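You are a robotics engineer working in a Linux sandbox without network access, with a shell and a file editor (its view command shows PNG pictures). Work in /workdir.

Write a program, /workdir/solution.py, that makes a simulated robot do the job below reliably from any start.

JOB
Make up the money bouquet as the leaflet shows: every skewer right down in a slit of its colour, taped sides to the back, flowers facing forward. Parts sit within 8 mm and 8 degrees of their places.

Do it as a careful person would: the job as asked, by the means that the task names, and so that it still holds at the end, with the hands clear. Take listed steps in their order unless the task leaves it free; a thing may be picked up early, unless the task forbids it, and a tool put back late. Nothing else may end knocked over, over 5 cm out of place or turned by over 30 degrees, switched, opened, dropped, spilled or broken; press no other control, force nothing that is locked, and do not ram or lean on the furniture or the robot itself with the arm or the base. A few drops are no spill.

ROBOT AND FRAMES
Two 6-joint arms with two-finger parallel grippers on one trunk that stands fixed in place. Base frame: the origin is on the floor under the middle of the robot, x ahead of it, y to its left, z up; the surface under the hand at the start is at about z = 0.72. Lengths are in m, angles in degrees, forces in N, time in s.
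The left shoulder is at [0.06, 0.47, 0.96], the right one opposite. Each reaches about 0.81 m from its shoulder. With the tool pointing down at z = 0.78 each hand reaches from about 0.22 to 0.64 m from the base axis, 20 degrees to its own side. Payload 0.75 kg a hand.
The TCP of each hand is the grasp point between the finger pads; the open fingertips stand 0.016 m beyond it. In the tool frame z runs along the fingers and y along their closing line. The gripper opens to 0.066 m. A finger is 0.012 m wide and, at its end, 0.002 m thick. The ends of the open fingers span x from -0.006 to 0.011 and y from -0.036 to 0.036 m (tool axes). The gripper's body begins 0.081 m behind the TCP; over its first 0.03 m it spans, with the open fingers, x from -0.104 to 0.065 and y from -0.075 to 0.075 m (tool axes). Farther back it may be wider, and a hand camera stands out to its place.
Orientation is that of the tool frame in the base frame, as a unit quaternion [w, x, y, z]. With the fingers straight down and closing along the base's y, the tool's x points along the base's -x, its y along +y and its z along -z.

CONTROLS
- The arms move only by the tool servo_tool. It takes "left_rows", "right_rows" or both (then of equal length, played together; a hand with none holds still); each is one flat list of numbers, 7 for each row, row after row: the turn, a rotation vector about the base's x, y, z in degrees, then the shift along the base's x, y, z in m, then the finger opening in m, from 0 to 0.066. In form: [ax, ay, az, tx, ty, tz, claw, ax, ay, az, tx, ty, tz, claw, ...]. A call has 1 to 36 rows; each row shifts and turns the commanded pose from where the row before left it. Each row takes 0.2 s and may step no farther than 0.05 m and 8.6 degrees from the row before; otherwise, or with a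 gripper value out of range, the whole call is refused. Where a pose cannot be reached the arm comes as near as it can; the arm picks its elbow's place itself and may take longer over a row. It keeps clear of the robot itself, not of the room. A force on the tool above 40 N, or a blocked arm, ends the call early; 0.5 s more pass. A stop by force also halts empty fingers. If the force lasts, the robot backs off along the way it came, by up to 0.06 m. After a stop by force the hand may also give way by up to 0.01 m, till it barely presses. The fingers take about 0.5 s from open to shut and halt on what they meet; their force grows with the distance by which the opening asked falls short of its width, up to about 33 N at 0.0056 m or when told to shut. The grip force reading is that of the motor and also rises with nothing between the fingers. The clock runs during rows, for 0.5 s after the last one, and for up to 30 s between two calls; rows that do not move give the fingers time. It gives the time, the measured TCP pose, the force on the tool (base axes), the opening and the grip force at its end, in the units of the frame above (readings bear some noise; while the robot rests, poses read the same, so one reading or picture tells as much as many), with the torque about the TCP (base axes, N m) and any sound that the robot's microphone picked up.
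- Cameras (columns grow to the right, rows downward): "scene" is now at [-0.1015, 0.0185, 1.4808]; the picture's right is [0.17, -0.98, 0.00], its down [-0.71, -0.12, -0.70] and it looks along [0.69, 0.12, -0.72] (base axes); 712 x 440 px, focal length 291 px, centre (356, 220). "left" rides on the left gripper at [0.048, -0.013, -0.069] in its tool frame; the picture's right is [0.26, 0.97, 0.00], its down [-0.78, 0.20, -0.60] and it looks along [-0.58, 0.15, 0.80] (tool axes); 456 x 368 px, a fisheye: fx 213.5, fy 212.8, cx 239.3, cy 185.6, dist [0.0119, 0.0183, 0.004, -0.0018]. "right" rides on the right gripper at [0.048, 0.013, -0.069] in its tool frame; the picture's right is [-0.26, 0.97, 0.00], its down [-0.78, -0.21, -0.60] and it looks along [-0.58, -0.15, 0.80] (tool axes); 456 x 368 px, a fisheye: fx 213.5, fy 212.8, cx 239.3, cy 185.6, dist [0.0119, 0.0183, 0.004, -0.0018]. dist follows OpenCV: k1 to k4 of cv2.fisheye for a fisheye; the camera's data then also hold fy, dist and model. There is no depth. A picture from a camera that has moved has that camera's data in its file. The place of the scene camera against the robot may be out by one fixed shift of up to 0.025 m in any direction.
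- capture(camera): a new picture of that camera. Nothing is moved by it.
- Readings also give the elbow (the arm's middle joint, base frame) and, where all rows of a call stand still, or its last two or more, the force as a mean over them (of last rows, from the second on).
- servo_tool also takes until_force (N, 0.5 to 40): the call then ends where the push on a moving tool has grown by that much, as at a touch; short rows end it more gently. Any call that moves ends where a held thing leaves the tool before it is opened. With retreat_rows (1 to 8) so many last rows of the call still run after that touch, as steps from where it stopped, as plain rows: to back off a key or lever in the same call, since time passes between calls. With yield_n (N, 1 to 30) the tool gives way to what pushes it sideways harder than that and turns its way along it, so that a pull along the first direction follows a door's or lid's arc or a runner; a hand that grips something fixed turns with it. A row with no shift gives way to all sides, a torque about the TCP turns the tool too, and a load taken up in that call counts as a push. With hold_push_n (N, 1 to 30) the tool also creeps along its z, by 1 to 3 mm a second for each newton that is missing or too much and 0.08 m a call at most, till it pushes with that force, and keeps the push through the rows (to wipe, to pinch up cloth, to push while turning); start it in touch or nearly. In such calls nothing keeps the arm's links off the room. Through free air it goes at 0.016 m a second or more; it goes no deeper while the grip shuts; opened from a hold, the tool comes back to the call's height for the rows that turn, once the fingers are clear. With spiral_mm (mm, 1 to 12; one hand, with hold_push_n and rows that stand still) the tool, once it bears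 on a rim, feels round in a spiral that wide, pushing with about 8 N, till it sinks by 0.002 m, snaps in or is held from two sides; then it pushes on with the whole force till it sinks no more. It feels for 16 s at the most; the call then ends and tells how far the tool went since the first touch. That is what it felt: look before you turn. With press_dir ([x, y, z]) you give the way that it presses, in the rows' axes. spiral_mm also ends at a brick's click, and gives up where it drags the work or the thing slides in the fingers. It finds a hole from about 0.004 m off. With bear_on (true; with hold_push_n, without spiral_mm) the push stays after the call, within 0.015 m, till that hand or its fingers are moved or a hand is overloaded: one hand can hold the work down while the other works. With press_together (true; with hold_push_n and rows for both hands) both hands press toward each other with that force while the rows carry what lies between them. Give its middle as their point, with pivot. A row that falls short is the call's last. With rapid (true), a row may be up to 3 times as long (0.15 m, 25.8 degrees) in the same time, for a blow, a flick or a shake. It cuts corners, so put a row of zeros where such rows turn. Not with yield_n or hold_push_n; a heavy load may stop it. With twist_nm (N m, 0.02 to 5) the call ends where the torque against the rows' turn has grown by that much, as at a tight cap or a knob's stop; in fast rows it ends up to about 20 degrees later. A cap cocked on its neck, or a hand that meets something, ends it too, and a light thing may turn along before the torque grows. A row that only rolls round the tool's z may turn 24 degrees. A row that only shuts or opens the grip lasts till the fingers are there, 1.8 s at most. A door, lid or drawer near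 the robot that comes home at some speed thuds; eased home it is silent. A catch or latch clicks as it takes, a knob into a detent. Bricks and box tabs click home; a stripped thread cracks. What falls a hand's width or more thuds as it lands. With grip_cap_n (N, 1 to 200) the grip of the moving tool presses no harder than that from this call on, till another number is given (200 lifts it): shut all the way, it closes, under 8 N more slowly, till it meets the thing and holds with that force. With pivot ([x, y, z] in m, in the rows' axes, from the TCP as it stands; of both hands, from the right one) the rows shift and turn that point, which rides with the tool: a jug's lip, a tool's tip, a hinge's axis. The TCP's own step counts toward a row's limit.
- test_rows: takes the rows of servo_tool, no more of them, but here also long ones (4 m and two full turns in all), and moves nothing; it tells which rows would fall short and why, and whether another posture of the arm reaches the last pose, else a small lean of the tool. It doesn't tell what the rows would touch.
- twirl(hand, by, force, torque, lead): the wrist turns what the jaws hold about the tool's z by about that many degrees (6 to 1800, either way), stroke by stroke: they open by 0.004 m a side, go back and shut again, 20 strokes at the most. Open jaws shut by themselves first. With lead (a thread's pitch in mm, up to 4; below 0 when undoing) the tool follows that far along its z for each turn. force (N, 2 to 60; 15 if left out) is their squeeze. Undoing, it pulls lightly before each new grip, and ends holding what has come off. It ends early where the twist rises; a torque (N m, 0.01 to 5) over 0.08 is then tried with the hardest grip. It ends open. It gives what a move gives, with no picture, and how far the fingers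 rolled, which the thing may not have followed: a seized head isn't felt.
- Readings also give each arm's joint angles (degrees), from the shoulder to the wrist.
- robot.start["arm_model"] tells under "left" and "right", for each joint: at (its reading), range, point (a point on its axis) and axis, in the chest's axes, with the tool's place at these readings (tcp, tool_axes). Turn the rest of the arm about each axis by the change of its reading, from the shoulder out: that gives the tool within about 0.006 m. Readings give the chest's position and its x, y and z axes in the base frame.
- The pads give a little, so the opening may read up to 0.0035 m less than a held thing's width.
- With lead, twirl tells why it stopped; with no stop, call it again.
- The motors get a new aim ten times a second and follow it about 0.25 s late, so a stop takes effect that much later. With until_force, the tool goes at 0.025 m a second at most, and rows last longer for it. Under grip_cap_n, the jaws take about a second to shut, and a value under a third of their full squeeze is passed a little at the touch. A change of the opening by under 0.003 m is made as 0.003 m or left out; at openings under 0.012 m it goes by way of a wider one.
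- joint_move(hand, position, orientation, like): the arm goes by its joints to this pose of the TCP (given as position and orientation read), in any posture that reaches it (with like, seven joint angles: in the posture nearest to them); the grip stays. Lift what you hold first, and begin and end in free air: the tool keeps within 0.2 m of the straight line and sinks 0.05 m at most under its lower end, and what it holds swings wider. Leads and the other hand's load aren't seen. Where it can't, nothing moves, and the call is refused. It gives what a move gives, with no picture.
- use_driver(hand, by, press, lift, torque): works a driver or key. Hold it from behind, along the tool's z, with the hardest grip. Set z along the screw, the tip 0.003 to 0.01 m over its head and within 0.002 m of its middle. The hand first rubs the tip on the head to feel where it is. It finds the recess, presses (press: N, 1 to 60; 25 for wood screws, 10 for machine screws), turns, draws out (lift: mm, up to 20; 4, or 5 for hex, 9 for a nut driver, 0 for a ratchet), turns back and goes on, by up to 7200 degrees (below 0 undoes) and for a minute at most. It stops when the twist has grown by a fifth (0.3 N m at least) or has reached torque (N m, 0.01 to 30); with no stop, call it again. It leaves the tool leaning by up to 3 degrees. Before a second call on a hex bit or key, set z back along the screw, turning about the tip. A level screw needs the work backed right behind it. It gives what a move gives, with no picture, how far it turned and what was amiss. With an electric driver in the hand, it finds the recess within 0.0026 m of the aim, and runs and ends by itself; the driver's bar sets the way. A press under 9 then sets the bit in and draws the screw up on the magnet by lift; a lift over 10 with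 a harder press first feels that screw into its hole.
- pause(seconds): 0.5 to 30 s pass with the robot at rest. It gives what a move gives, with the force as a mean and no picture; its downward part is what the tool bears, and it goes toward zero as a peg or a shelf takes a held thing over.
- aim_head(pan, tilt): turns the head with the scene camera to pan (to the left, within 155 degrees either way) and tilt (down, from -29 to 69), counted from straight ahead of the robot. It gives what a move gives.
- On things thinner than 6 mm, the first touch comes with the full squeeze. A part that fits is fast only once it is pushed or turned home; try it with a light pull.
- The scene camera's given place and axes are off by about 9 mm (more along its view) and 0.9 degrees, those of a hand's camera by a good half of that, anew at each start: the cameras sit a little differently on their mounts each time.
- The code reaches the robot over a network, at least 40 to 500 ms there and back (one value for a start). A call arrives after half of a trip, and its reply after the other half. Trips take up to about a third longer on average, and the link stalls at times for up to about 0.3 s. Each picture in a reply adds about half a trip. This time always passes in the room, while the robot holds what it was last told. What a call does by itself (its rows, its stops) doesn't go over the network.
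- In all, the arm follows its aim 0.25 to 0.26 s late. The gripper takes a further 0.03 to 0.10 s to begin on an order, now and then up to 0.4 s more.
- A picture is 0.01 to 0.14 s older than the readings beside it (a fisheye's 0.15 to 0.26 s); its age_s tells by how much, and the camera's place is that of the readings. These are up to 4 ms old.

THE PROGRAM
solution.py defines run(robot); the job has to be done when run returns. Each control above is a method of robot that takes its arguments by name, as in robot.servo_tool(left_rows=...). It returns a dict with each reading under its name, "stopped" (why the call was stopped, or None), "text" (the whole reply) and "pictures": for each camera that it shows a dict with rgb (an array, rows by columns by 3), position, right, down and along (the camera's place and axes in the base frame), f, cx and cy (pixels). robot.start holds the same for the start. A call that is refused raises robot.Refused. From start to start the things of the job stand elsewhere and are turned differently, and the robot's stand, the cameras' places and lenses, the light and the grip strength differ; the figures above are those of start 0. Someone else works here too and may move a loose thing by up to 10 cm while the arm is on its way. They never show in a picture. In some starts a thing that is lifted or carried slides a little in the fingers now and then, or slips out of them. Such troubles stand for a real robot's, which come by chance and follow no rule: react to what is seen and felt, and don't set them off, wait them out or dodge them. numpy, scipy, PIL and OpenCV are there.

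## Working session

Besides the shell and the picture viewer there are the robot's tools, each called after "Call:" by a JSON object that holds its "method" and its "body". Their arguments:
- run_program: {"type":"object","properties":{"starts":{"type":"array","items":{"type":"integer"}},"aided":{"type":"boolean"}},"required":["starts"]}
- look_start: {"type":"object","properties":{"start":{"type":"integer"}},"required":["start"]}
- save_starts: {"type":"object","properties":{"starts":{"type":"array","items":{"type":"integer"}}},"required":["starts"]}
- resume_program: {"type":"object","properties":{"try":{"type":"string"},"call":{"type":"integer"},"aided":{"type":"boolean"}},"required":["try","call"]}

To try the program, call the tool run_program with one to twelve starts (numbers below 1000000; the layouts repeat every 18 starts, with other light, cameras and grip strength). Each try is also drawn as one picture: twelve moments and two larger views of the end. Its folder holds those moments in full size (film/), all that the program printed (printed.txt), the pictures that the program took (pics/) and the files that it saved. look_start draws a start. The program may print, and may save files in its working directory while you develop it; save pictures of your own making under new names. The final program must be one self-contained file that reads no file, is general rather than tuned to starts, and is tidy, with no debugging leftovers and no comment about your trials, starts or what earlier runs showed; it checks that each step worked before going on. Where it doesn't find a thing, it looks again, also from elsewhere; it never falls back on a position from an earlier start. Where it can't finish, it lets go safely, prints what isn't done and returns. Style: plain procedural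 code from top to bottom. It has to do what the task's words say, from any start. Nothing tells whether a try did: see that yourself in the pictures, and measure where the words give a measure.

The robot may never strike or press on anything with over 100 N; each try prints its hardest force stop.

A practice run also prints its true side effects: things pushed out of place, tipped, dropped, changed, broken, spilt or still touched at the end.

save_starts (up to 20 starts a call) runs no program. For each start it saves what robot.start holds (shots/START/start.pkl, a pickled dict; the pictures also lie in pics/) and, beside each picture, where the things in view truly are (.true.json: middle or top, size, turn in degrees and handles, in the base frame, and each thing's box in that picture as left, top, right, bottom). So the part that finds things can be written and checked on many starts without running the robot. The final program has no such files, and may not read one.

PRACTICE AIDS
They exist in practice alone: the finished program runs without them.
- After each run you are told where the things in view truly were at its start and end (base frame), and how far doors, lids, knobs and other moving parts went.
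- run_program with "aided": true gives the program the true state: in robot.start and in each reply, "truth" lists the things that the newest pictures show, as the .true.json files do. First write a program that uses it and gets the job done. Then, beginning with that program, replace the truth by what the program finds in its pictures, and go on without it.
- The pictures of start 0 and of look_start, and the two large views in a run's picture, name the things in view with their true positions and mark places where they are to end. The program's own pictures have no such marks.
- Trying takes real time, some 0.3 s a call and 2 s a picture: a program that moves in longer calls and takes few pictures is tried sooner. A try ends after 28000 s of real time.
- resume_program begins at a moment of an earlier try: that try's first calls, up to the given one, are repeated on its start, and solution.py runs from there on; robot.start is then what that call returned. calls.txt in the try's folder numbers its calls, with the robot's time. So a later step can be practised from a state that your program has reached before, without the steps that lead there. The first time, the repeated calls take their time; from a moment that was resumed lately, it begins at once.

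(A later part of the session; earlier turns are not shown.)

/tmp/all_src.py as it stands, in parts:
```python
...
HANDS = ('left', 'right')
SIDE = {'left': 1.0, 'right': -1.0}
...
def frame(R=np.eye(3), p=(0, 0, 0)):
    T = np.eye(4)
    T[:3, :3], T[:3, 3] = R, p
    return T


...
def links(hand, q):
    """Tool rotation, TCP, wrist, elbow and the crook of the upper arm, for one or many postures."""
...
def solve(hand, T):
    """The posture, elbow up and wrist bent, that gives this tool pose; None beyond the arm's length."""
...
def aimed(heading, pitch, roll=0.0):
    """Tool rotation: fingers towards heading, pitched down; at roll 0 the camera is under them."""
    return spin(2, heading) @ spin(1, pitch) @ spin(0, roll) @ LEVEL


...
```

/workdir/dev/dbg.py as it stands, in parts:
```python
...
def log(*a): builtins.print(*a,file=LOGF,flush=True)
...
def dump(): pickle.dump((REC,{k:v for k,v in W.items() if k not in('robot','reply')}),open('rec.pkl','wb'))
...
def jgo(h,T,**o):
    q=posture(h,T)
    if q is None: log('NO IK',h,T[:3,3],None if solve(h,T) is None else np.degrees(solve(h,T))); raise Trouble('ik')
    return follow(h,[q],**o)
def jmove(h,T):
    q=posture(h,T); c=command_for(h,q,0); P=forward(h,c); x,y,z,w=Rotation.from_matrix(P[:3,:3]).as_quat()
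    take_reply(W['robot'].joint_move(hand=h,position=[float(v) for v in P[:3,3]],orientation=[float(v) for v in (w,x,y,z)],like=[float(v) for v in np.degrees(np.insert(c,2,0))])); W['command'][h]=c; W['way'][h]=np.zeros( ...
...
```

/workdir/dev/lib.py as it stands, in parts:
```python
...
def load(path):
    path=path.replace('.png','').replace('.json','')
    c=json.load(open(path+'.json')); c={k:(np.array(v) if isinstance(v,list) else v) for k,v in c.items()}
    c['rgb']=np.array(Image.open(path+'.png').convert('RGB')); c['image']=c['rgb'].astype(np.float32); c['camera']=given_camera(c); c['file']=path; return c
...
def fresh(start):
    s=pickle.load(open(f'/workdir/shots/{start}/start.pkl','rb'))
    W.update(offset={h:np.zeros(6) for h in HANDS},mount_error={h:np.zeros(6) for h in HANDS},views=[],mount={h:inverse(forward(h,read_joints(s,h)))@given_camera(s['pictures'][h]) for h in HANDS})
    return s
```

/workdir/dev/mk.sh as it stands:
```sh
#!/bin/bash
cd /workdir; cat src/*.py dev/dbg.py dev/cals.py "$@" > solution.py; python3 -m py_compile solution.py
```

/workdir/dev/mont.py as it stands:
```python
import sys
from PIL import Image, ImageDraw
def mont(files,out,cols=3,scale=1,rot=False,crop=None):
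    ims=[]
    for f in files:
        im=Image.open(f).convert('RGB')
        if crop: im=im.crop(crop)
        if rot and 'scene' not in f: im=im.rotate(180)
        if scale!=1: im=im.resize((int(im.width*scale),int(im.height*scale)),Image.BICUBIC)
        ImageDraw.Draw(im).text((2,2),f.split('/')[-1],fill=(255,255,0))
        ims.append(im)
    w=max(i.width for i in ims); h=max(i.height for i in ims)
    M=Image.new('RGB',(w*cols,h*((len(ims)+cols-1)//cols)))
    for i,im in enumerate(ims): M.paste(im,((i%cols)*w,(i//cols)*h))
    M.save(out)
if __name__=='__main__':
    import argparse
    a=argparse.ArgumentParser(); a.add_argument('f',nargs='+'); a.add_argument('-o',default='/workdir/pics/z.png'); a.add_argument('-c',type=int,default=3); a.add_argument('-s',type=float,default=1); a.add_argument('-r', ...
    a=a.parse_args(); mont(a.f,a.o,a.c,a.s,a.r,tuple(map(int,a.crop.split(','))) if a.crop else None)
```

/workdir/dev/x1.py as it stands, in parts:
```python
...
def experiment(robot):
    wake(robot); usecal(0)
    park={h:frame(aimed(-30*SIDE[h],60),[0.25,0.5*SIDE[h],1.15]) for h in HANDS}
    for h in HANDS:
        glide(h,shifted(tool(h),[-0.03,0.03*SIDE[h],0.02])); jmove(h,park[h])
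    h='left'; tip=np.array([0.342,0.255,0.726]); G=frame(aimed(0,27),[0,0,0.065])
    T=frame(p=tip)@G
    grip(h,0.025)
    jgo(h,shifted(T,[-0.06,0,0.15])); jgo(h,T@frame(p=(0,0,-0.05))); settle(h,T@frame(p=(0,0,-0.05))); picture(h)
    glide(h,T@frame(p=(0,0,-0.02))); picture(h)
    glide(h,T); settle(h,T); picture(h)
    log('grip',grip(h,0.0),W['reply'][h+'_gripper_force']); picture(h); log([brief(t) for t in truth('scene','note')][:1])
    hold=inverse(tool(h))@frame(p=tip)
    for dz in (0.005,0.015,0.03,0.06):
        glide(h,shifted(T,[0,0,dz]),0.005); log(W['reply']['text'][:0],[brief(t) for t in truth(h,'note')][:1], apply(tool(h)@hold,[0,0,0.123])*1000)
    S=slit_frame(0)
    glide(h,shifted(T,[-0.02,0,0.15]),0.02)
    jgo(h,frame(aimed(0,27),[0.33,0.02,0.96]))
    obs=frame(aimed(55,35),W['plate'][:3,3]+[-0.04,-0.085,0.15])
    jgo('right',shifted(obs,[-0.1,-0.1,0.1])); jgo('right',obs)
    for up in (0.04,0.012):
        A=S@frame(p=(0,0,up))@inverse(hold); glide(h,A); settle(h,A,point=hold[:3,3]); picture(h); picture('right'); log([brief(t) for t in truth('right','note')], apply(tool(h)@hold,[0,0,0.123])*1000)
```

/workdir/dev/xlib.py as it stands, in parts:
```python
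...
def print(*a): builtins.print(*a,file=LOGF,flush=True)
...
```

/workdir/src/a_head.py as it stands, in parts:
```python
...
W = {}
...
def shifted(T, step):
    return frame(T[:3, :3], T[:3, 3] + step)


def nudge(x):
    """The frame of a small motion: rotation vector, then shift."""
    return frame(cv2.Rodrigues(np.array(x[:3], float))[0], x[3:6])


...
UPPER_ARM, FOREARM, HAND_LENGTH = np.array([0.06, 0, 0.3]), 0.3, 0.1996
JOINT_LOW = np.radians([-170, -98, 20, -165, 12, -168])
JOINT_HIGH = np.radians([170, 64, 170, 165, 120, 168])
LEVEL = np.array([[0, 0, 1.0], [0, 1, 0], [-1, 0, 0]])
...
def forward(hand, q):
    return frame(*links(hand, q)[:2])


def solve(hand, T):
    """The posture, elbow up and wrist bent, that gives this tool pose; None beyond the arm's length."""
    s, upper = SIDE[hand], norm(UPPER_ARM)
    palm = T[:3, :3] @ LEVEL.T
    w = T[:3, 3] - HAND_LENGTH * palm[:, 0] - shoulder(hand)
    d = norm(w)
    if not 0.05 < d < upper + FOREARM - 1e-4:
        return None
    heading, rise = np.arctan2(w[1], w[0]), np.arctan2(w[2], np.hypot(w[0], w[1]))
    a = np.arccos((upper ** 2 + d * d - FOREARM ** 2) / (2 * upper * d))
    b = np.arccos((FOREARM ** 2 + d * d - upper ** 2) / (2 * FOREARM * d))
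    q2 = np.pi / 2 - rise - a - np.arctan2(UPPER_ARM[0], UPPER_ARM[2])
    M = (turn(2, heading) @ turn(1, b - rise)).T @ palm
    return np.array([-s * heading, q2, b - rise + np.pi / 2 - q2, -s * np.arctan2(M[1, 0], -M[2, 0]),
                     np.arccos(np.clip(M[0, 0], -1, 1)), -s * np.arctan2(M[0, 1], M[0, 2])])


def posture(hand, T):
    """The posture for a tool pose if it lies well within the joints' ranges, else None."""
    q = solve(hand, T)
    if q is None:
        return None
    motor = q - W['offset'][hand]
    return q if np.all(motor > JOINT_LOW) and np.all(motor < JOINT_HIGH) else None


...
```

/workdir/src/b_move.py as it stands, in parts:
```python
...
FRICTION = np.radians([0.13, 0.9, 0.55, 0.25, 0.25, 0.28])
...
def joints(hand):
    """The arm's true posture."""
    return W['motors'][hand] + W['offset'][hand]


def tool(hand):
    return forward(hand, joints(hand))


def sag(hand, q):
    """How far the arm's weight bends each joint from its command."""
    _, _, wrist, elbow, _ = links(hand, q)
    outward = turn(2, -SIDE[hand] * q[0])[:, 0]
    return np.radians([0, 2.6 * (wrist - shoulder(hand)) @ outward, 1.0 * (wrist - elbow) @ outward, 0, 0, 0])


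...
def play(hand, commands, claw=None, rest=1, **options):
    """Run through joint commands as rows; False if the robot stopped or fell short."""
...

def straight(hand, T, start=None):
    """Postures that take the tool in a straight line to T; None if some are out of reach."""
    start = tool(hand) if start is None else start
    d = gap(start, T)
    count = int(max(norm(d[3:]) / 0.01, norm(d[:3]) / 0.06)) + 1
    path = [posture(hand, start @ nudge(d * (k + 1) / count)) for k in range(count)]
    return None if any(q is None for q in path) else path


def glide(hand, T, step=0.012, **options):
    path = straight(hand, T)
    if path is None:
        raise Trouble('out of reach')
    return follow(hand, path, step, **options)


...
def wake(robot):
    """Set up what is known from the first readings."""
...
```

Call:
{"method": "run_program", "body": {"starts": [0], "aided": true}}

```text
start 0: the program crashed; ended at 19 s after 6 calls; force stops 0; side effects: none; picture: runs/006_start0/film.png
truly, at the start (base frame, m): banknote on a skewer middle [0.342, 0.255, 0.849], turned -90.0 degrees; banknote on a skewer middle [0.402, 0.3, 0.849], turned -90.0 degrees; banknote on a skewer middle [0.462, 0.255, 0.849], turned -90.0 degrees; banknote on a skewer middle [0.522, 0.3, 0.849], turned -90.0 degrees; banknote on a skewer middle [0.582, 0.255, 0.849], turned -90.0 degrees; yellow wafers on a skewer middle [0.577, -0.205, 0.82], turned -90.0 degrees; green crackers on a skewer middle [0.538, -0.28, 0.809], turned -90.0 degrees; purple sweet on a skewer middle [0.497, -0.205, 0.818], turned -90.0 degrees; blue greeting on a skewer middle [0.464, -0.28, 0.792], turned -90.0 degrees; black owl on a skewer middle [0.424, -0.205, 0.798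], turned -90.0 degrees; red silk daisy middle [0.286, -0.156, 0.728], turned 157.0 degrees; orange silk daisy middle [0.34, -0.103, 0.728], turned -139.0 degrees; wrapped foot with marked slits middle [0.535, 0.02, 0.868], turned -90.0 degrees; pink thank-you topper middle [0.426, 0.456, 0.78], turned -90.0 degrees; purple sweet carton middle [0.32, 0.46, 0.755], turned -90.0 degrees; purple sweet carton middle [0.32, 0.53, 0.755], turned -90.0 degrees
truly, at the end (base frame, m): banknote on a skewer middle [0.342, 0.255, 0.849], turned -90.0 degrees; banknote on a skewer middle [0.402, 0.3, 0.849], turned -90.0 degrees; banknote on a skewer middle [0.462, 0.255, 0.849], turned -90.0 degrees; banknote on a skewer middle [0.522, 0.3, 0.849], turned -90.0 degrees; banknote on a skewer middle [0.582, 0.255, 0.849], turned -90.0 degrees; yellow wafers on a skewer middle [0.577, -0.205, 0.82], turned -90.0 degrees; green crackers on a skewer middle [0.538, -0.28, 0.809], turned -90.0 degrees; purple sweet on a skewer middle [0.497, -0.205, 0.818], turned -90.0 degrees; blue greeting on a skewer middle [0.464, -0.28, 0.792], turned -90.0 degrees; black owl on a skewer middle [0.424, -0.205, 0.798], turned -90.0 degrees; red silk daisy middle [0.286, -0.156, 0.728], turned 157.0 degrees; orange silk daisy middle [0.34, -0.103, 0.728], turned -139.0 degrees; purple sweet carton middle [0.32, 0.46, 0.755], turned -90.0 degrees; pink thank-you topper middle [0.426, 0.456, 0.78], turned -90.0 degrees; purple sweet carton middle [0.32, 0.53, 0.755], turned -90.0 degrees; wrapped foot with marked slits middle [0.535, 0.02, 0.868], turned -90.0 degrees
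Traceback (most recent call last):
  File "solution.py", line 532, in run
    try: experiment(robot)
         ~~~~~~~~~~^^^^^^^
  File "solution.py", line 545, in experiment
    jgo(h,shifted(T,[-0.06,0,0.15])); jgo(h,T@frame(p=(0,0,-0.05))); settle(h,T@frame(p=(0,0,-0.05))); picture(h)
                                      ~~~^^^^^^^^^^^^^^^^^^^^^^^^^^
  File "solution.py", line 526, in jgo
    if q is None: log('NO IK',h,T[:3,3],None if solve(h,T) is None else np.degrees(solve(h,T))); raise Trouble('ik')
                                                                                                 ^^^^^^^^^^^^^^^^^^^
<run_path>.Trouble: ik
```

```bash
cd /workdir; cat runs/006_start0/log.txt; cat > dev/u6.py <<'E'
exec(open('/workdir/dev/lib.py').read())
fresh(0)
for fx,fy in ((.535,.02),(.485,.07),(.485,-.13),(.585,-.08)):
  for dx,dy in ((-.193,.235),(-.133,.28),(.047,.235)):
    for back in (0,0.04):
        q=solve('left',frame(aimed(0,27),[fx+dx,fy+dy,0.791])@frame(p=(0,0,-back))); print((fx,fy),dx,back,None if q is None else np.degrees(q).round(0), links('left',q)[2])
E
python3 dev/u6.py
```

```text
  mv l t 1.9 to [ 335.3  231.2 1061.4] err [-1.6 -1.3 -0.5] [ 0.2  0.2 -0.1] F [1.4, -2.7, 0.6] w 0.0659  
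  mv r t 6.4 to [ 299.7 -153.8 1061.7] err [-1.2 -0.1 -0.2] [-0.3  0.2  0.1] F [2.9, 3.5, 0.7] w 0.0659  
  mv l t 18.4 to [282. 255. 941.] err [ 1.1  3.  -4.9] [0.5 0.7 0.3] F [-0.2, 0.1, 1.3] w 0.025  
NO IK left [0.3 0.3 0.8] [  74.5   26.4  146.7 -101.9   61.4  172.4]
(0.535, 0.02) -0.193 0 [  64.   33.  142. -113.   61.  175.] [0.16 0.26 0.88]
(0.535, 0.02) -0.193 0.04 [  72.   28.  146. -104.   61.  173.] [0.13 0.26 0.9 ]
(0.535, 0.02) -0.133 0 [  46.   33.  143. -132.   60.  176.] [0.22 0.3  0.88]
(0.535, 0.02) -0.133 0.04 [  53.   27.  148. -125.   61.  176.] [0.19 0.3  0.9 ]
(0.535, 0.02) 0.047 0 [  32.   43.  105. -131.   39.  154.] [0.4  0.26 0.88]
(0.535, 0.02) 0.047 0.04 [  35.   37.  113. -129.   41.  155.] [0.37 0.25 0.9 ]
(0.485, 0.07) -0.193 0 [  72.   33.  155. -112.   66. -172.] [0.11 0.31 0.88]
(0.485, 0.07) -0.193 0.04 [  84.   27.  157.  -99.   64. -175.] [0.08 0.3  0.9 ]
(0.485, 0.07) -0.133 0 [  46.   33.  156. -137.   70. -173.] [0.17 0.35 0.88]
(0.485, 0.07) -0.133 0.04 [  57.   28.  162. -127.   69. -171.] [0.14 0.35 0.9 ]
(0.485, 0.07) 0.047 0 [  29.   37.  122. -142.   45.  166.] [0.35 0.3  0.88]
(0.485, 0.07) 0.047 0.04 [  33.   32.  129. -140.   48.  166.] [0.32 0.31 0.9 ]
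(0.485, -0.13) -0.193 0 [ 82.  40. 114. -85.  62. 151.] [0.11 0.11 0.88]
(0.485, -0.13) -0.193 0.04 [ 87.  36. 116. -79.  65. 149.] [0.08 0.11 0.9 ]
(0.485, -0.13) -0.133 0 [ 70.  38. 121. -98.  58. 156.] [0.17 0.15 0.88]
(0.485, -0.13) -0.133 0.04 [ 76.  33. 124. -92.  60. 155.] [0.14 0.15 0.9 ]
(0.485, -0.13) 0.047 0 [ 51.  50.  88. -99.  45. 133.] [0.35 0.11 0.88]
(0.485, -0.13) 0.047 0.04 [ 55.  45.  95. -98.  47. 134.] [0.32 0.11 0.9 ]
(0.585, -0.08) -0.193 0 [  64.   38.  119. -103.   55.  155.] [0.21 0.15 0.88]
(0.585, -0.08) -0.193 0.04 [ 69.  34. 123. -97.  57. 154.] [0.18 0.16 0.9 ]
(0.585, -0.08) -0.133 0 [  52.   38.  120. -116.   51.  158.] [0.27 0.2  0.88]
(0.585, -0.08) -0.133 0.04 [  57.   33.  125. -111.   53.  157.] [0.24 0.2  0.9 ]
(0.585, -0.08) 0.047 0 [  39.   55.   76. -103.   35.  125.] [0.45 0.15 0.88]
(0.585, -0.08) 0.047 0.04 [  41.   49.   86. -105.   37.  130.] [0.42 0.15 0.9 ]
```

```bash
cd /workdir; python3 - <<'E'
import re
s=open('src/a_head.py').read()
s=s.replace("JOINT_LOW = np.radians([-170, -98, 20, -165, 12, -168])","JOINT_LOW = np.radians([-170, -98, 20, -168, -100, -168])")
s=s.replace("JOINT_HIGH = np.radians([170, 64, 170, 165, 120, 168])","JOINT_HIGH = np.radians([170, 64, 170, 168, 120, 168])\nLEAST_BEND = np.radians(12)")
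s=s.replace('''def solve(hand, T):
    """The posture, elbow up and wrist bent, that gives this tool pose; None beyond the arm's length."""''','''def solve(hand, T, bend):
    """The posture with the wrist bent this way (1 or -1) that gives a tool pose; None beyond the arm's length."""''')
s=s.replace('''    return np.array([-s * heading, q2, b - rise + np.pi / 2 - q2, -s * np.arctan2(M[1, 0], -M[2, 0]),
                     np.arccos(np.clip(M[0, 0], -1, 1)), -s * np.arctan2(M[0, 1], M[0, 2])])''','''    return np.array([-s * heading, q2, b - rise + np.pi / 2 - q2, -s * np.arctan2(bend * M[1, 0], -bend * M[2, 0]),
                     bend * np.arccos(np.clip(M[0, 0], -1, 1)), -s * np.arctan2(bend * M[0, 1], bend * M[0, 2])])''')
s=s.replace('''def posture(hand, T):''','''def posture(hand, T, bend):''').replace("q = solve(hand, T)\n","q = solve(hand, T, bend)\n")
s=s.replace("return q if np.all(motor > JOINT_LOW) and np.all(motor < JOINT_HIGH) else None","return q if np.all(motor > JOINT_LOW) and np.all(motor < JOINT_HIGH) and motor[4] * bend > LEAST_BEND else None")
open('src/a_head.py','w').write(s)
s=open('src/b_move.py').read()
s=s.replace('''def straight(hand, T, start=None):
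    """Postures that take the tool in a straight line to T; None if some are out of reach."""
    start = tool(hand) if start is None else start
''','''def straight(hand, q, T):
    """Postures that take the tool from posture q in a straight line to T; None if some are out of reach."""
    start = forward(hand, q)
''').replace("posture(hand, start @ nudge(d * (k + 1) / count)) for","posture(hand, start @ nudge(d * (k + 1) / count), np.sign(q[4])) for")
s=s.replace("    return None if any(q is None for q in path) else path","    if any(p is None for p in path) or abs(np.diff([q] + path, axis=0)).max() > 0.6:\n        return None\n    return path")
s=s.replace("path = straight(hand, T)","path = straight(hand, joints(hand), T)")
open('src/b_move.py','w').write(s)
s=open('dev/dbg.py').read()
s=s.replace("q=posture(h,T)\n    if q is None: log('NO IK',h,T[:3,3],None if solve(h,T) is None else np.degrees(solve(h,T)))","b=np.sign(joints(h)[4]); q=posture(h,T,b)\n    if q is None: log('NO IK',h,T[:3,3],None if solve(h,T,b) is None else np.degrees(solve(h,T,b)))")
s=s.replace("def jmove(h,T):\n    q=posture(h,T);","def jmove(h,T,b=1):\n    q=posture(h,T,b);")
open('dev/dbg.py','w').write(s)
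s=open('dev/x1.py').read()
s=s.replace("jgo(h,shifted(T,[-0.06,0,0.15]));","jmove(h,shifted(T,[-0.05,0,0.3]),-1); jgo(h,shifted(T,[-0.06,0,0.15]));")
s=s.replace("obs=frame(aimed(55,35),W['plate'][:3,3]+[-0.04,-0.085,0.15])","obs=frame(aimed(55,80),W['plate'][:3,3]+[-0.05,-0.085,0.10])")
open('dev/x1.py','w').write(s)
E
dev/mk.sh dev/x1.py
```

```text
(no output)
```

Call:
{"method": "run_program", "body": {"starts": [0], "aided": true}}

```text
start 0: the program ran to its end; ended at 87 s after 56 calls; force stops 0; side effects: mb note1 is still touched; picture: runs/007_start0/film.png
truly, at the start (base frame, m): banknote on a skewer middle [0.342, 0.255, 0.849], turned -90.0 degrees; banknote on a skewer middle [0.402, 0.3, 0.849], turned -90.0 degrees; banknote on a skewer middle [0.462, 0.255, 0.849], turned -90.0 degrees; banknote on a skewer middle [0.522, 0.3, 0.849], turned -90.0 degrees; banknote on a skewer middle [0.582, 0.255, 0.849], turned -90.0 degrees; yellow wafers on a skewer middle [0.577, -0.205, 0.82], turned -90.0 degrees; green crackers on a skewer middle [0.538, -0.28, 0.809], turned -90.0 degrees; purple sweet on a skewer middle [0.497, -0.205, 0.818], turned -90.0 degrees; blue greeting on a skewer middle [0.464, -0.28, 0.792], turned -90.0 degrees; black owl on a skewer middle [0.424, -0.205, 0.798], turned -90.0 degrees; red silk daisy middle [0.286, -0.156, 0.728], turned 157.0 degrees; orange silk daisy middle [0.34, -0.103, 0.728], turned -139.0 degrees; wrapped foot with marked slits middle [0.535, 0.02, 0.868], turned -90.0 degrees; pink thank-you topper middle [0.426, 0.456, 0.78], turned -90.0 degrees; purple sweet carton middle [0.32, 0.46, 0.755], turned -90.0 degrees; purple sweet carton middle [0.32, 0.53, 0.755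], turned -90.0 degrees
truly, at the end (base frame, m): banknote on a skewer middle [0.555, 0.017, 0.933], turned -90.0 degrees; banknote on a skewer middle [0.402, 0.3, 0.849], turned -90.0 degrees; banknote on a skewer middle [0.462, 0.255, 0.849], turned -90.0 degrees; banknote on a skewer middle [0.522, 0.3, 0.849], turned -90.0 degrees; banknote on a skewer middle [0.582, 0.255, 0.849], turned -90.0 degrees; yellow wafers on a skewer middle [0.577, -0.205, 0.82], turned -90.0 degrees; green crackers on a skewer middle [0.538, -0.28, 0.809], turned -90.0 degrees; purple sweet on a skewer middle [0.497, -0.205, 0.818], turned -90.0 degrees; blue greeting on a skewer middle [0.464, -0.28, 0.792], turned -90.0 degrees; black owl on a skewer middle [0.424, -0.205, 0.798], turned -90.0 degrees; red silk daisy middle [0.286, -0.156, 0.728], turned 157.0 degrees; orange silk daisy middle [0.34, -0.103, 0.728], turned -139.0 degrees; wrapped foot with marked slits middle [0.535, 0.02, 0.868], turned -90.0 degrees; bouquet leaflet middle [0.786, 0.02, 1.069], turned -90.0 degrees
```

```bash
cd /workdir; R=$(ls -d runs/* | tail -1); cat $R/log.txt; ls $R/pics/*.png | wc -l; python3 dev/mont.py -r -c 4 $(ls $R/pics/*t.png | grep -v /000_)
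```

```text
  mv l t 1.9 to [ 335.3  231.2 1061.4] err [-1.6 -1.3 -0.5] [ 0.2  0.2 -0.1] F [1.4, -2.7, 0.6] w 0.0659  
  mv r t 6.4 to [ 299.7 -153.8 1061.7] err [-1.2 -0.1 -0.2] [-0.3  0.2  0.1] F [2.9, 3.5, 0.7] w 0.0659  
  mv l t 17.4 to [282. 255. 941.] err [ 0.4  3.7 -4.6] [0.7 0.3 0.2] F [-0.2, -1.4, 1.0] w 0.025  
  mv l t 19.6 to [297.4 255.  813.7] err [ 1.3 -5.8 -0.9] [-0.2 -0.2 -0.1] F [-1.0, 0.6, 1.7] w 0.025  
  mv l t 20.9 to [297.4 255.  813.7] err [-0.1  0.5  4.4] [-0.5 -0.1 -0.1] F [0.5, -1.3, -3.6] w 0.025  
  mv l t 22.1 to [297.4 255.  813.7] err [ 0.2  0.9 -0.9] [ 0.2 -0.1  0.4] F [-0.2, 1.6, 1.5] w 0.025  
  mv l t 23.4 to [297.4 255.  813.7] err [-0.1 -0.3  1.7] [-0.3 -0.   0. ] F [0.8, -1.6, -2.5] w 0.025  
  mv l t 24.6 to [297.4 255.  813.7] err [ 0.1 -1.3 -1.6] [ 0.6  0.  -0.5] F [-0.7, 1.1, 1.2] w 0.025  
  mv l t 25.8 to [297.4 255.  813.7] err [-0.3  2.   2.6] [-0.3 -0.2  0.3] F [0.4, -1.1, -2.8] w 0.025  
  mv l t 28.0 to [324.2 255.  800.1] err [-0.4 -0.6 -3.4] [ 0.2 -0.  -0.4] F [-0.5, 0.3, 2.2] w 0.025  
  mv l t 29.8 to [342. 255. 791.] err [ 0.3  0.5 -1.3] [-0.   0.1  0.2] F [-1.1, 0.4, 1.4] w 0.025  
  mv l t 31.0 to [342. 255. 791.] err [0.1 0.6 3.6] [ 0.1 -0.3 -0.3] F [1.4, -1.9, -3.8] w 0.025  
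  mv l t 32.2 to [342. 255. 791.] err [ 0.1  0.1 -2.1] [-0.4  0.4  0.4] F [-1.6, 2.5, 0.9] w 0.025  
  mv l t 33.4 to [342. 255. 791.] err [-0.5  0.9  2.4] [ 0.2 -0.3 -0.2] F [0.4, -1.3, -3.7] w 0.025  
  mv l t 34.7 to [342. 255. 791.] err [-0.5 -0.7 -3. ] [0.2 0.3 0.2] F [-0.9, 0.1, 1.7] w 0.025  
  mv l t 36.1 to [342. 255. 791.] err [-0.9  0.6  2.4] [-0.2 -0.  -0. ] F [0.8, -1.1, -2.3] w 0.025  
grip 0.0034 33.0
[('banknote', [0.342, 0.257, 0.849], -90.0, 2, [0.726, 0.973])]
  mv l t 40.3 to [342. 255. 796.] err [ 0.6 -2.5  0.8] [-0.1 -0.2 -0.2] F [-0.7, 1.8, -3.2] w 0.0034  
 [('banknote', [0.345, 0.254, 0.851], -90.0, 1, [0.728, 0.975])] [343.5 253.3 851.2]
  mv l t 42.4 to [342. 255. 806.] err [-0.4 -1.  -0.6] [-0.4  0.1 -0.1] F [1.8, -3.6, -4.5] w 0.0034  
 [('banknote', [0.343, 0.257, 0.86], -90.0, 1, [0.736, 0.984])] [342.9 255.2 859.8]
  mv l t 44.6 to [342. 255. 821.] err [0.3 2.2 0.7] [ 0.1  0.  -0.2] F [0.1, -2.2, -2.5] w 0.0034  
 [('banknote', [0.343, 0.26, 0.876], -91.0, 1, [0.753, 1.0])] [343.5 257.8 876.2]
  mv l t 47.8 to [342. 255. 851.] err [ 0.3  1.6 -0.9] [0.5 0.  0.2] F [1.0, -0.7, -1.9] w 0.0034  
 [('banknote', [0.343, 0.258, 0.905], -90.0, 1, [0.782, 1.028])] [343.4 256.8 904.5]
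  mv l t 51.3 to [322. 255. 941.] err [ 0.8 -0.8  2.8] [-0.6 -0.1  0.7] F [0.2, -0.2, -2.9] w 0.0034  
  mv l t 54.1 to [330.  20. 960.] err [-1.9  1.3 -2.7] [ 0.4 -0.1  0. ] F [-0.5, 3.3, 0.1] w 0.0034  
  mv r t 59.2 to [ 336.7 -164.4 1001.9] err [ 1.4  2.7 -0.2] [ 0.2 -0.2 -0.1] F [-0.9, -2.9, -1.5] w 0.0659  
  mv r t 61.4 to [436.7 -64.4 901.9] err [3.7 0.3 0.5] [ 0.1 -0.1 -0.1] F [-2.7, -3.3, 0.0] w 0.0659  
  mv l t 67.0 to [547.7  19.  907.4] err [-71.5 -55.5   5.1] [ 1.  -0.8 -8.3] F [1.7, -3.9, -0.9] w 0.0034  ('STOP', 'stopped in row 24 (right hand): the arm was blocked (hand on the other arm); the commanded pose is now the measured one', [])
  mv l t 70.0 to [547.7  19.  907.4] err [-55.4 -53.1   4.8] [ 1.2 -0.4 -8.7] F [-13.6, 1.1, 1.7] w 0.0034  
  mv l t 72.6 to [547.7  19.  907.4] err [16.5 17.6  0.8] [-1.3 -0.3  3.8] F [-2.1, 2.4, -0.5] w 0.0034  
  mv l t 74.2 to [547.7  19.  907.4] err [-0.1  1.7 -5. ] [0.3 0.3 0.1] F [4.1, -6.1, -0.9] w 0.0034  
  mv l t 75.4 to [547.7  19.  907.4] err [1.3 0.  2.7] [-0.1 -0.1 -0. ] F [0.0, -1.9, -1.5] w 0.0032  
  mv l t 76.7 to [547.7  19.  907.4] err [-0.4  2.5 -3.5] [0.3 0.3 0.3] F [0.9, -0.8, 0.1] w 0.0032  
[('banknote', [0.561, 0.021, 0.953], -90.0, 13, [0.832, 1.074]), ('banknote', [0.402, 0.3, 0.849], -90.0, 1, [0.726, 0.972]), ('banknote', [0.462, 0.255, 0.849], -90.0, 1, [0.726, 0.972]), ('banknote', [0.522, 0.3, 0.849], -90.0, 1, [0.726, 0.972]), ('banknote', [0.582, 0.255, 0.849], -90.0, 1, [0.726, 0.972])] [561.4  22.7 956.5]
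  mv l t 79.7 to [540.9  19.  880.3] err [1.5 1.6 1.7] [-0.1 -0.1  0.4] F [-0.6, -1.4, 1.8] w 0.0032  
  mv l t 81.0 to [540.9  19.  880.3] err [ 0.3  0.7 -2.7] [-0.   0.3 -0.1] F [-0.4, 2.4, 0.6] w 0.0032  
  mv l t 82.2 to [540.9  19.  880.3] err [ 2.3 -3.   7.3] [-0.6 -0.8  0.2] F [-0.1, 0.9, -1.3] w 0.0032  
  mv l t 83.4 to [540.9  19.  880.3] err [-1.4 -0.6 -2.3] [ 0.1  0.4 -0.2] F [3.5, -5.2, -1.1] w 0.0032  
  mv l t 84.5 to [540.9  19.  880.3] err [-0.9  0.9 -1.7] [0.2 0.  0.3] F [1.1, -1.6, -2.7] w 0.0032  
  mv l t 85.7 to [540.9  19.  880.3] err [ 0.4 -2.1  3.7] [-0.3 -0.2 -0.6] F [2.7, -3.5, -2.0] w 0.0032  
[('banknote', [0.555, 0.017, 0.933], -90.0, 13, [0.812, 1.054]), ('banknote', [0.402, 0.3, 0.849], -90.0, 1, [0.726, 0.972]), ('banknote', [0.462, 0.255, 0.849], -90.0, 1, [0.726, 0.972]), ('banknote', [0.522, 0.3, 0.849], -90.0, 1, [0.726, 0.972]), ('banknote', [0.582, 0.255, 0.849], -90.0, 1, [0.726, 0.972])] [555.   18.6 936.7]
18
```

View /workdir/pics/z.png

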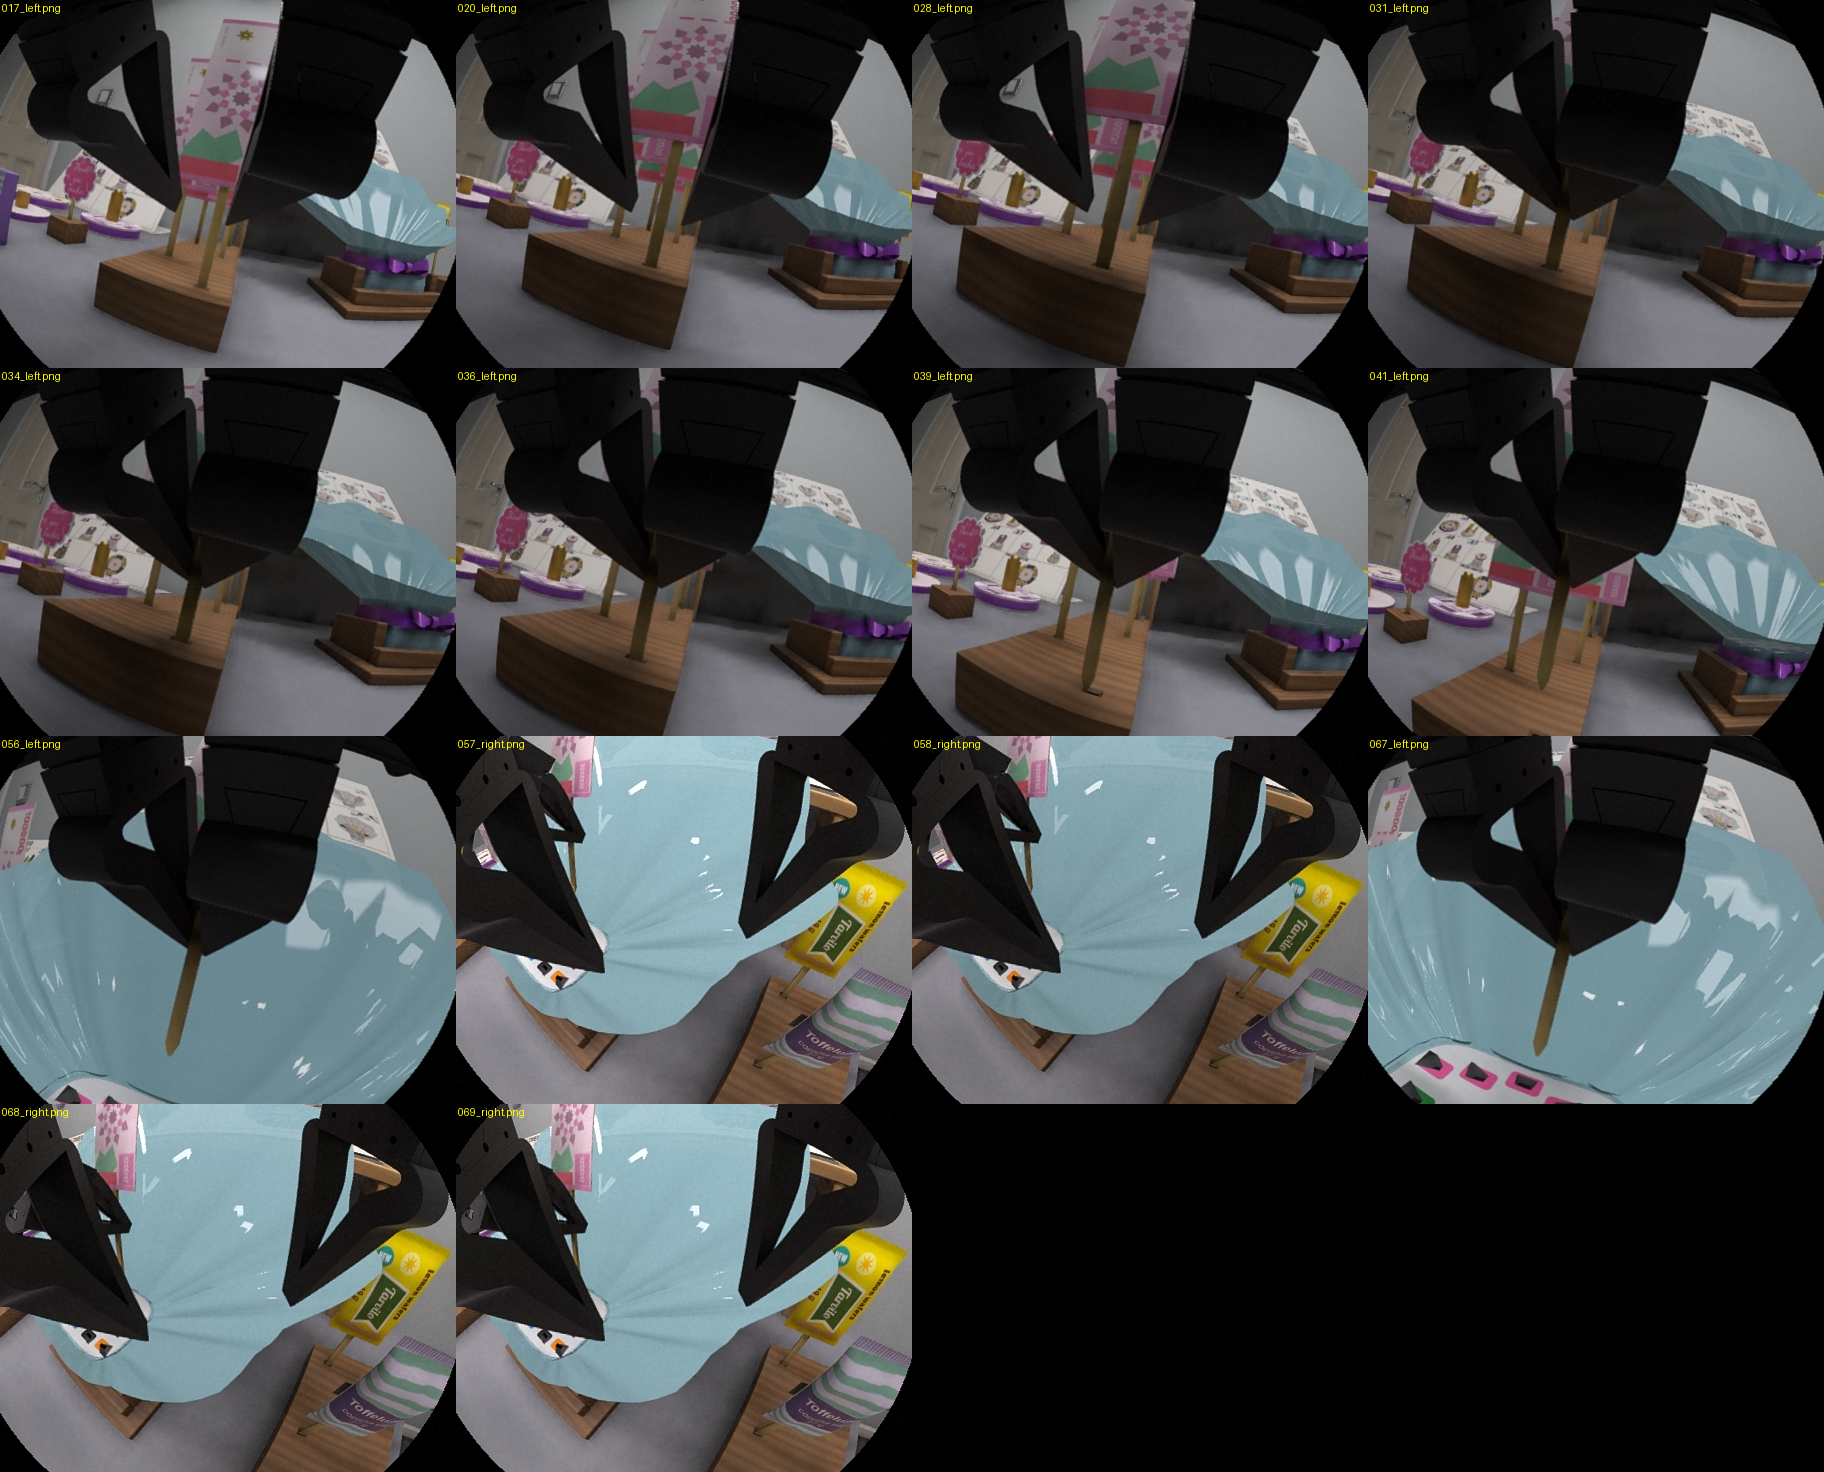

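```bash
cd /workdir; cat > dev/x2.py <<'E'
def experiment(robot):
    wake(robot); W['verbose']=0
    rng=np.random.default_rng(0); D=[]
    park={h:frame(aimed(-30*SIDE[h],60),[0.25,0.5*SIDE[h],1.15]) for h in HANDS}
    for h in HANDS:
        glide(h,shifted(tool(h),[-0.03,0.03*SIDE[h],0.02])); jmove(h,park[h])
    for h in HANDS:
        s=SIDE[h]
        for n,T in enumerate([frame(aimed(0,30),[0.5,0.03*s,1.1]),frame(aimed(0,30),[0.36,0.27*s,1.1])]):
            if n==0: jmove(h,T,-1)
            else: jgo(h,T)
            q0=posture(h,T,-1); c0=q0-sag(h,q0)
            def go(cs,tag,rest=1):
                b=W['motors'][h].copy(); a=W['command'][h].copy(); play(h,cs,rest=rest); D.append((h,n,tag,a,b,cs[-1],W['motors'][h].copy(),len(cs)))
            # repeated approaches in all joints
            for amp,rows in ((1.0,1),(1.0,4),(0.4,1),(0.4,3),(2.0,4)):
                way=np.array([1,1,-1,1,-1,1])*(1 if n else -1)
                for k in range(4):
                    end=c0+FRICTION*way+np.radians(rng.normal(0,0.1,6)); pre=end-way*(2*FRICTION+np.radians(amp))
                    go([pre,pre]+list(np.linspace(end-way*np.radians(amp),end,rows+1)[1:]),f'ilc {amp} {rows}')
            # straight descents
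            for rows in (2,8):
              for k in range(3):
                cs=lambda a,b,m:[(lambda q:q-sag(h,q))(posture(h,shifted(T,[0,0,z]),-1)) for z in np.linspace(a,b,m+1)[1:]]
                go(cs(0,0.04,2),'up'); go(cs(0.04,0.0,rows),f'down {rows}')
                for j in range(4): go(cs(-0.004*j,-0.004*(j+1),1),'step')
            # dither
            for amp in (1.0,2.0):
              for k in range(4):
                end=c0+np.radians(rng.normal(0,0.5,6)); go([end+FRICTION*amp*a for a in (1.5,-1.3,1.1,-0.9,0.7,-0.5,0)],f'dither {amp}')
        jgo(h,frame(aimed(0,30),[0.36,0.5*s,1.15]))
    pickle.dump(D,open('fr.pkl','wb'))
E
dev/mk.sh dev/x2.py
cat > dev/u7.py <<'E'
exec(open('/workdir/dev/lib.py').read())
import itertools
D=pickle.load(open(sys.argv[1]+'/fr.pkl','rb'))
for (h,n),g in itertools.groupby(D,lambda d:d[:2]):
    g=list(g); print(h,n,np.degrees(g[0][5]).round(0))
    for tag in dict.fromkeys(d[2] for d in g):
        E=np.array([np.degrees(d[6]-d[5]) for d in g if d[2]==tag]); X=np.array([(links(h,d[6])[1]-links(h,d[5])[1])*1000 for d in g if d[2]==tag])
        print('  %-10s'%tag,E.mean(0),E.std(0),X.mean(0).round(1),X.std(0).round(1))
E
```

```text
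(no output)
```

Call:
{"method": "run_program", "body": {"starts": [0]}}

```text
start 0: the program crashed; ended at 111 s after 66 calls; force stops 0; side effects: none; picture: runs/008_start0/film.png
truly, at the start (base frame, m): banknote on a skewer middle [0.342, 0.255, 0.849], turned -90.0 degrees; banknote on a skewer middle [0.402, 0.3, 0.849], turned -90.0 degrees; banknote on a skewer middle [0.462, 0.255, 0.849], turned -90.0 degrees; banknote on a skewer middle [0.522, 0.3, 0.849], turned -90.0 degrees; banknote on a skewer middle [0.582, 0.255, 0.849], turned -90.0 degrees; yellow wafers on a skewer middle [0.577, -0.205, 0.82], turned -90.0 degrees; green crackers on a skewer middle [0.538, -0.28, 0.809], turned -90.0 degrees; purple sweet on a skewer middle [0.497, -0.205, 0.818], turned -90.0 degrees; blue greeting on a skewer middle [0.464, -0.28, 0.792], turned -90.0 degrees; black owl on a skewer middle [0.424, -0.205, 0.798], turned -90.0 degrees; red silk daisy middle [0.286, -0.156, 0.728], turned 157.0 degrees; orange silk daisy middle [0.34, -0.103, 0.728], turned -139.0 degrees; wrapped foot with marked slits middle [0.535, 0.02, 0.868], turned -90.0 degrees; pink thank-you topper middle [0.426, 0.456, 0.78], turned -90.0 degrees; purple sweet carton middle [0.32, 0.46, 0.755], turned -90.0 degrees; purple sweet carton middle [0.32, 0.53, 0.755], turned -90.0 degrees
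truly, at the end (base frame, m): banknote on a skewer middle [0.342, 0.255, 0.849], turned -90.0 degrees; banknote on a skewer middle [0.402, 0.3, 0.849], turned -90.0 degrees; banknote on a skewer middle [0.462, 0.255, 0.849], turned -90.0 degrees; banknote on a skewer middle [0.522, 0.3, 0.849], turned -90.0 degrees; banknote on a skewer middle [0.582, 0.255, 0.849], turned -90.0 degrees; yellow wafers on a skewer middle [0.577, -0.205, 0.82], turned -90.0 degrees; green crackers on a skewer middle [0.538, -0.28, 0.809], turned -90.0 degrees; purple sweet on a skewer middle [0.497, -0.205, 0.818], turned -90.0 degrees; blue greeting on a skewer middle [0.464, -0.28, 0.792], turned -90.0 degrees; black owl on a skewer middle [0.424, -0.205, 0.798], turned -90.0 degrees; red silk daisy middle [0.286, -0.156, 0.728], turned 157.0 degrees; orange silk daisy middle [0.34, -0.103, 0.728], turned -139.0 degrees; bouquet leaflet middle [0.786, 0.02, 1.069], turned -90.0 degrees; wrapped foot with marked slits middle [0.535, 0.02, 0.868], turned -90.0 degrees
Traceback (most recent call last):
  File "solution.py", line 535, in run
    try: experiment(robot)
         ~~~~~~~~~~^^^^^^^
  File "solution.py", line 567, in experiment
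    end=c0+np.radians(rng.normal(0,0.5,6)); go([end+FRICTION*amp*a for a in (1.5,-1.3,1.1,-0.9,0.7,-0.5,0)],f'dither {amp}')
                                            ~~^^^^^^^^^^^^^^^^^^^^^^^^^^^^^^^^^^^^^^^^^^^^^^^^^^^^^^^^^^^^^^^^^^^^^^^^^^^^^^
  File "solution.py", line 551, in go
    b=W['motors'][h].copy(); a=W['command'][h].copy(); play(h,cs,rest=rest); D.append((h,n,tag,a,b,cs[-1],W['motors'][h].copy(),len(cs)))
                                                       ~~~~^^^^^^^^^^^^^^^^
  File "solution.py", line 249, in play
    reply = W['robot'].servo_tool(**{hand + '_rows': flat}, **options)
Refused: row 2 steps farther than a row can; nothing moved
```

```bash
cd /workdir; R=$(ls -d runs/* | tail -1); cat $R/log.txt; python3 dev/u7.py $R
```

```text
Traceback (most recent call last):
  File "/workdir/dev/u7.py", line 3, in <module>
    D=pickle.load(open(sys.argv[1]+'/fr.pkl','rb'))
                  ~~~~^^^^^^^^^^^^^^^^^^^^^^^^^^^^
FileNotFoundError: [Errno 2] No such file or directory: 'runs/008_start0/fr.pkl'
```

```bash
cd /workdir; sed -i "s/play(h,cs,rest=rest); D.append/play(h,divide(h,[a]+cs,0.042)[1:],rest=rest); D.append/; s/for amp in (1.0,2.0):/for amp in (1.0,1.5):/" dev/x2.py; dev/mk.sh dev/x2.py
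```

```text
(no output)
```

Call:
{"method": "run_program", "body": {"starts": [0], "aided": true}}

```text
start 0: the program ran to its end; ended at 484 s after 268 calls; force stops 0; side effects: none; picture: runs/009_start0/film.png
truly, at the start (base frame, m): banknote on a skewer middle [0.342, 0.255, 0.849], turned -90.0 degrees; banknote on a skewer middle [0.402, 0.3, 0.849], turned -90.0 degrees; banknote on a skewer middle [0.462, 0.255, 0.849], turned -90.0 degrees; banknote on a skewer middle [0.522, 0.3, 0.849], turned -90.0 degrees; banknote on a skewer middle [0.582, 0.255, 0.849], turned -90.0 degrees; yellow wafers on a skewer middle [0.577, -0.205, 0.82], turned -90.0 degrees; green crackers on a skewer middle [0.538, -0.28, 0.809], turned -90.0 degrees; purple sweet on a skewer middle [0.497, -0.205, 0.818], turned -90.0 degrees; blue greeting on a skewer middle [0.464, -0.28, 0.792], turned -90.0 degrees; black owl on a skewer middle [0.424, -0.205, 0.798], turned -90.0 degrees; red silk daisy middle [0.286, -0.156, 0.728], turned 157.0 degrees; orange silk daisy middle [0.34, -0.103, 0.728], turned -139.0 degrees; wrapped foot with marked slits middle [0.535, 0.02, 0.868], turned -90.0 degrees; pink thank-you topper middle [0.426, 0.456, 0.78], turned -90.0 degrees; purple sweet carton middle [0.32, 0.46, 0.755], turned -90.0 degrees; purple sweet carton middle [0.32, 0.53, 0.755], turned -90.0 degrees
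truly, at the end (base frame, m): banknote on a skewer middle [0.342, 0.255, 0.849], turned -90.0 degrees; banknote on a skewer middle [0.402, 0.3, 0.849], turned -90.0 degrees; banknote on a skewer middle [0.462, 0.255, 0.849], turned -90.0 degrees; banknote on a skewer middle [0.522, 0.3, 0.849], turned -90.0 degrees; banknote on a skewer middle [0.582, 0.255, 0.849], turned -90.0 degrees; yellow wafers on a skewer middle [0.577, -0.205, 0.82], turned -90.0 degrees; green crackers on a skewer middle [0.538, -0.28, 0.809], turned -90.0 degrees; purple sweet on a skewer middle [0.497, -0.205, 0.818], turned -90.0 degrees; blue greeting on a skewer middle [0.464, -0.28, 0.792], turned -90.0 degrees; black owl on a skewer middle [0.424, -0.205, 0.798], turned -90.0 degrees; red silk daisy middle [0.286, -0.156, 0.728], turned 157.0 degrees; orange silk daisy middle [0.34, -0.103, 0.728], turned -139.0 degrees; pink thank-you topper middle [0.426, 0.456, 0.78], turned -90.0 degrees; purple sweet carton middle [0.32, 0.53, 0.755], turned -90.0 degrees; purple sweet carton middle [0.32, 0.46, 0.755], turned -90.0 degrees; purple sweet carton middle [0.32, 0.6, 0.755], turned -90.0 degrees
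```

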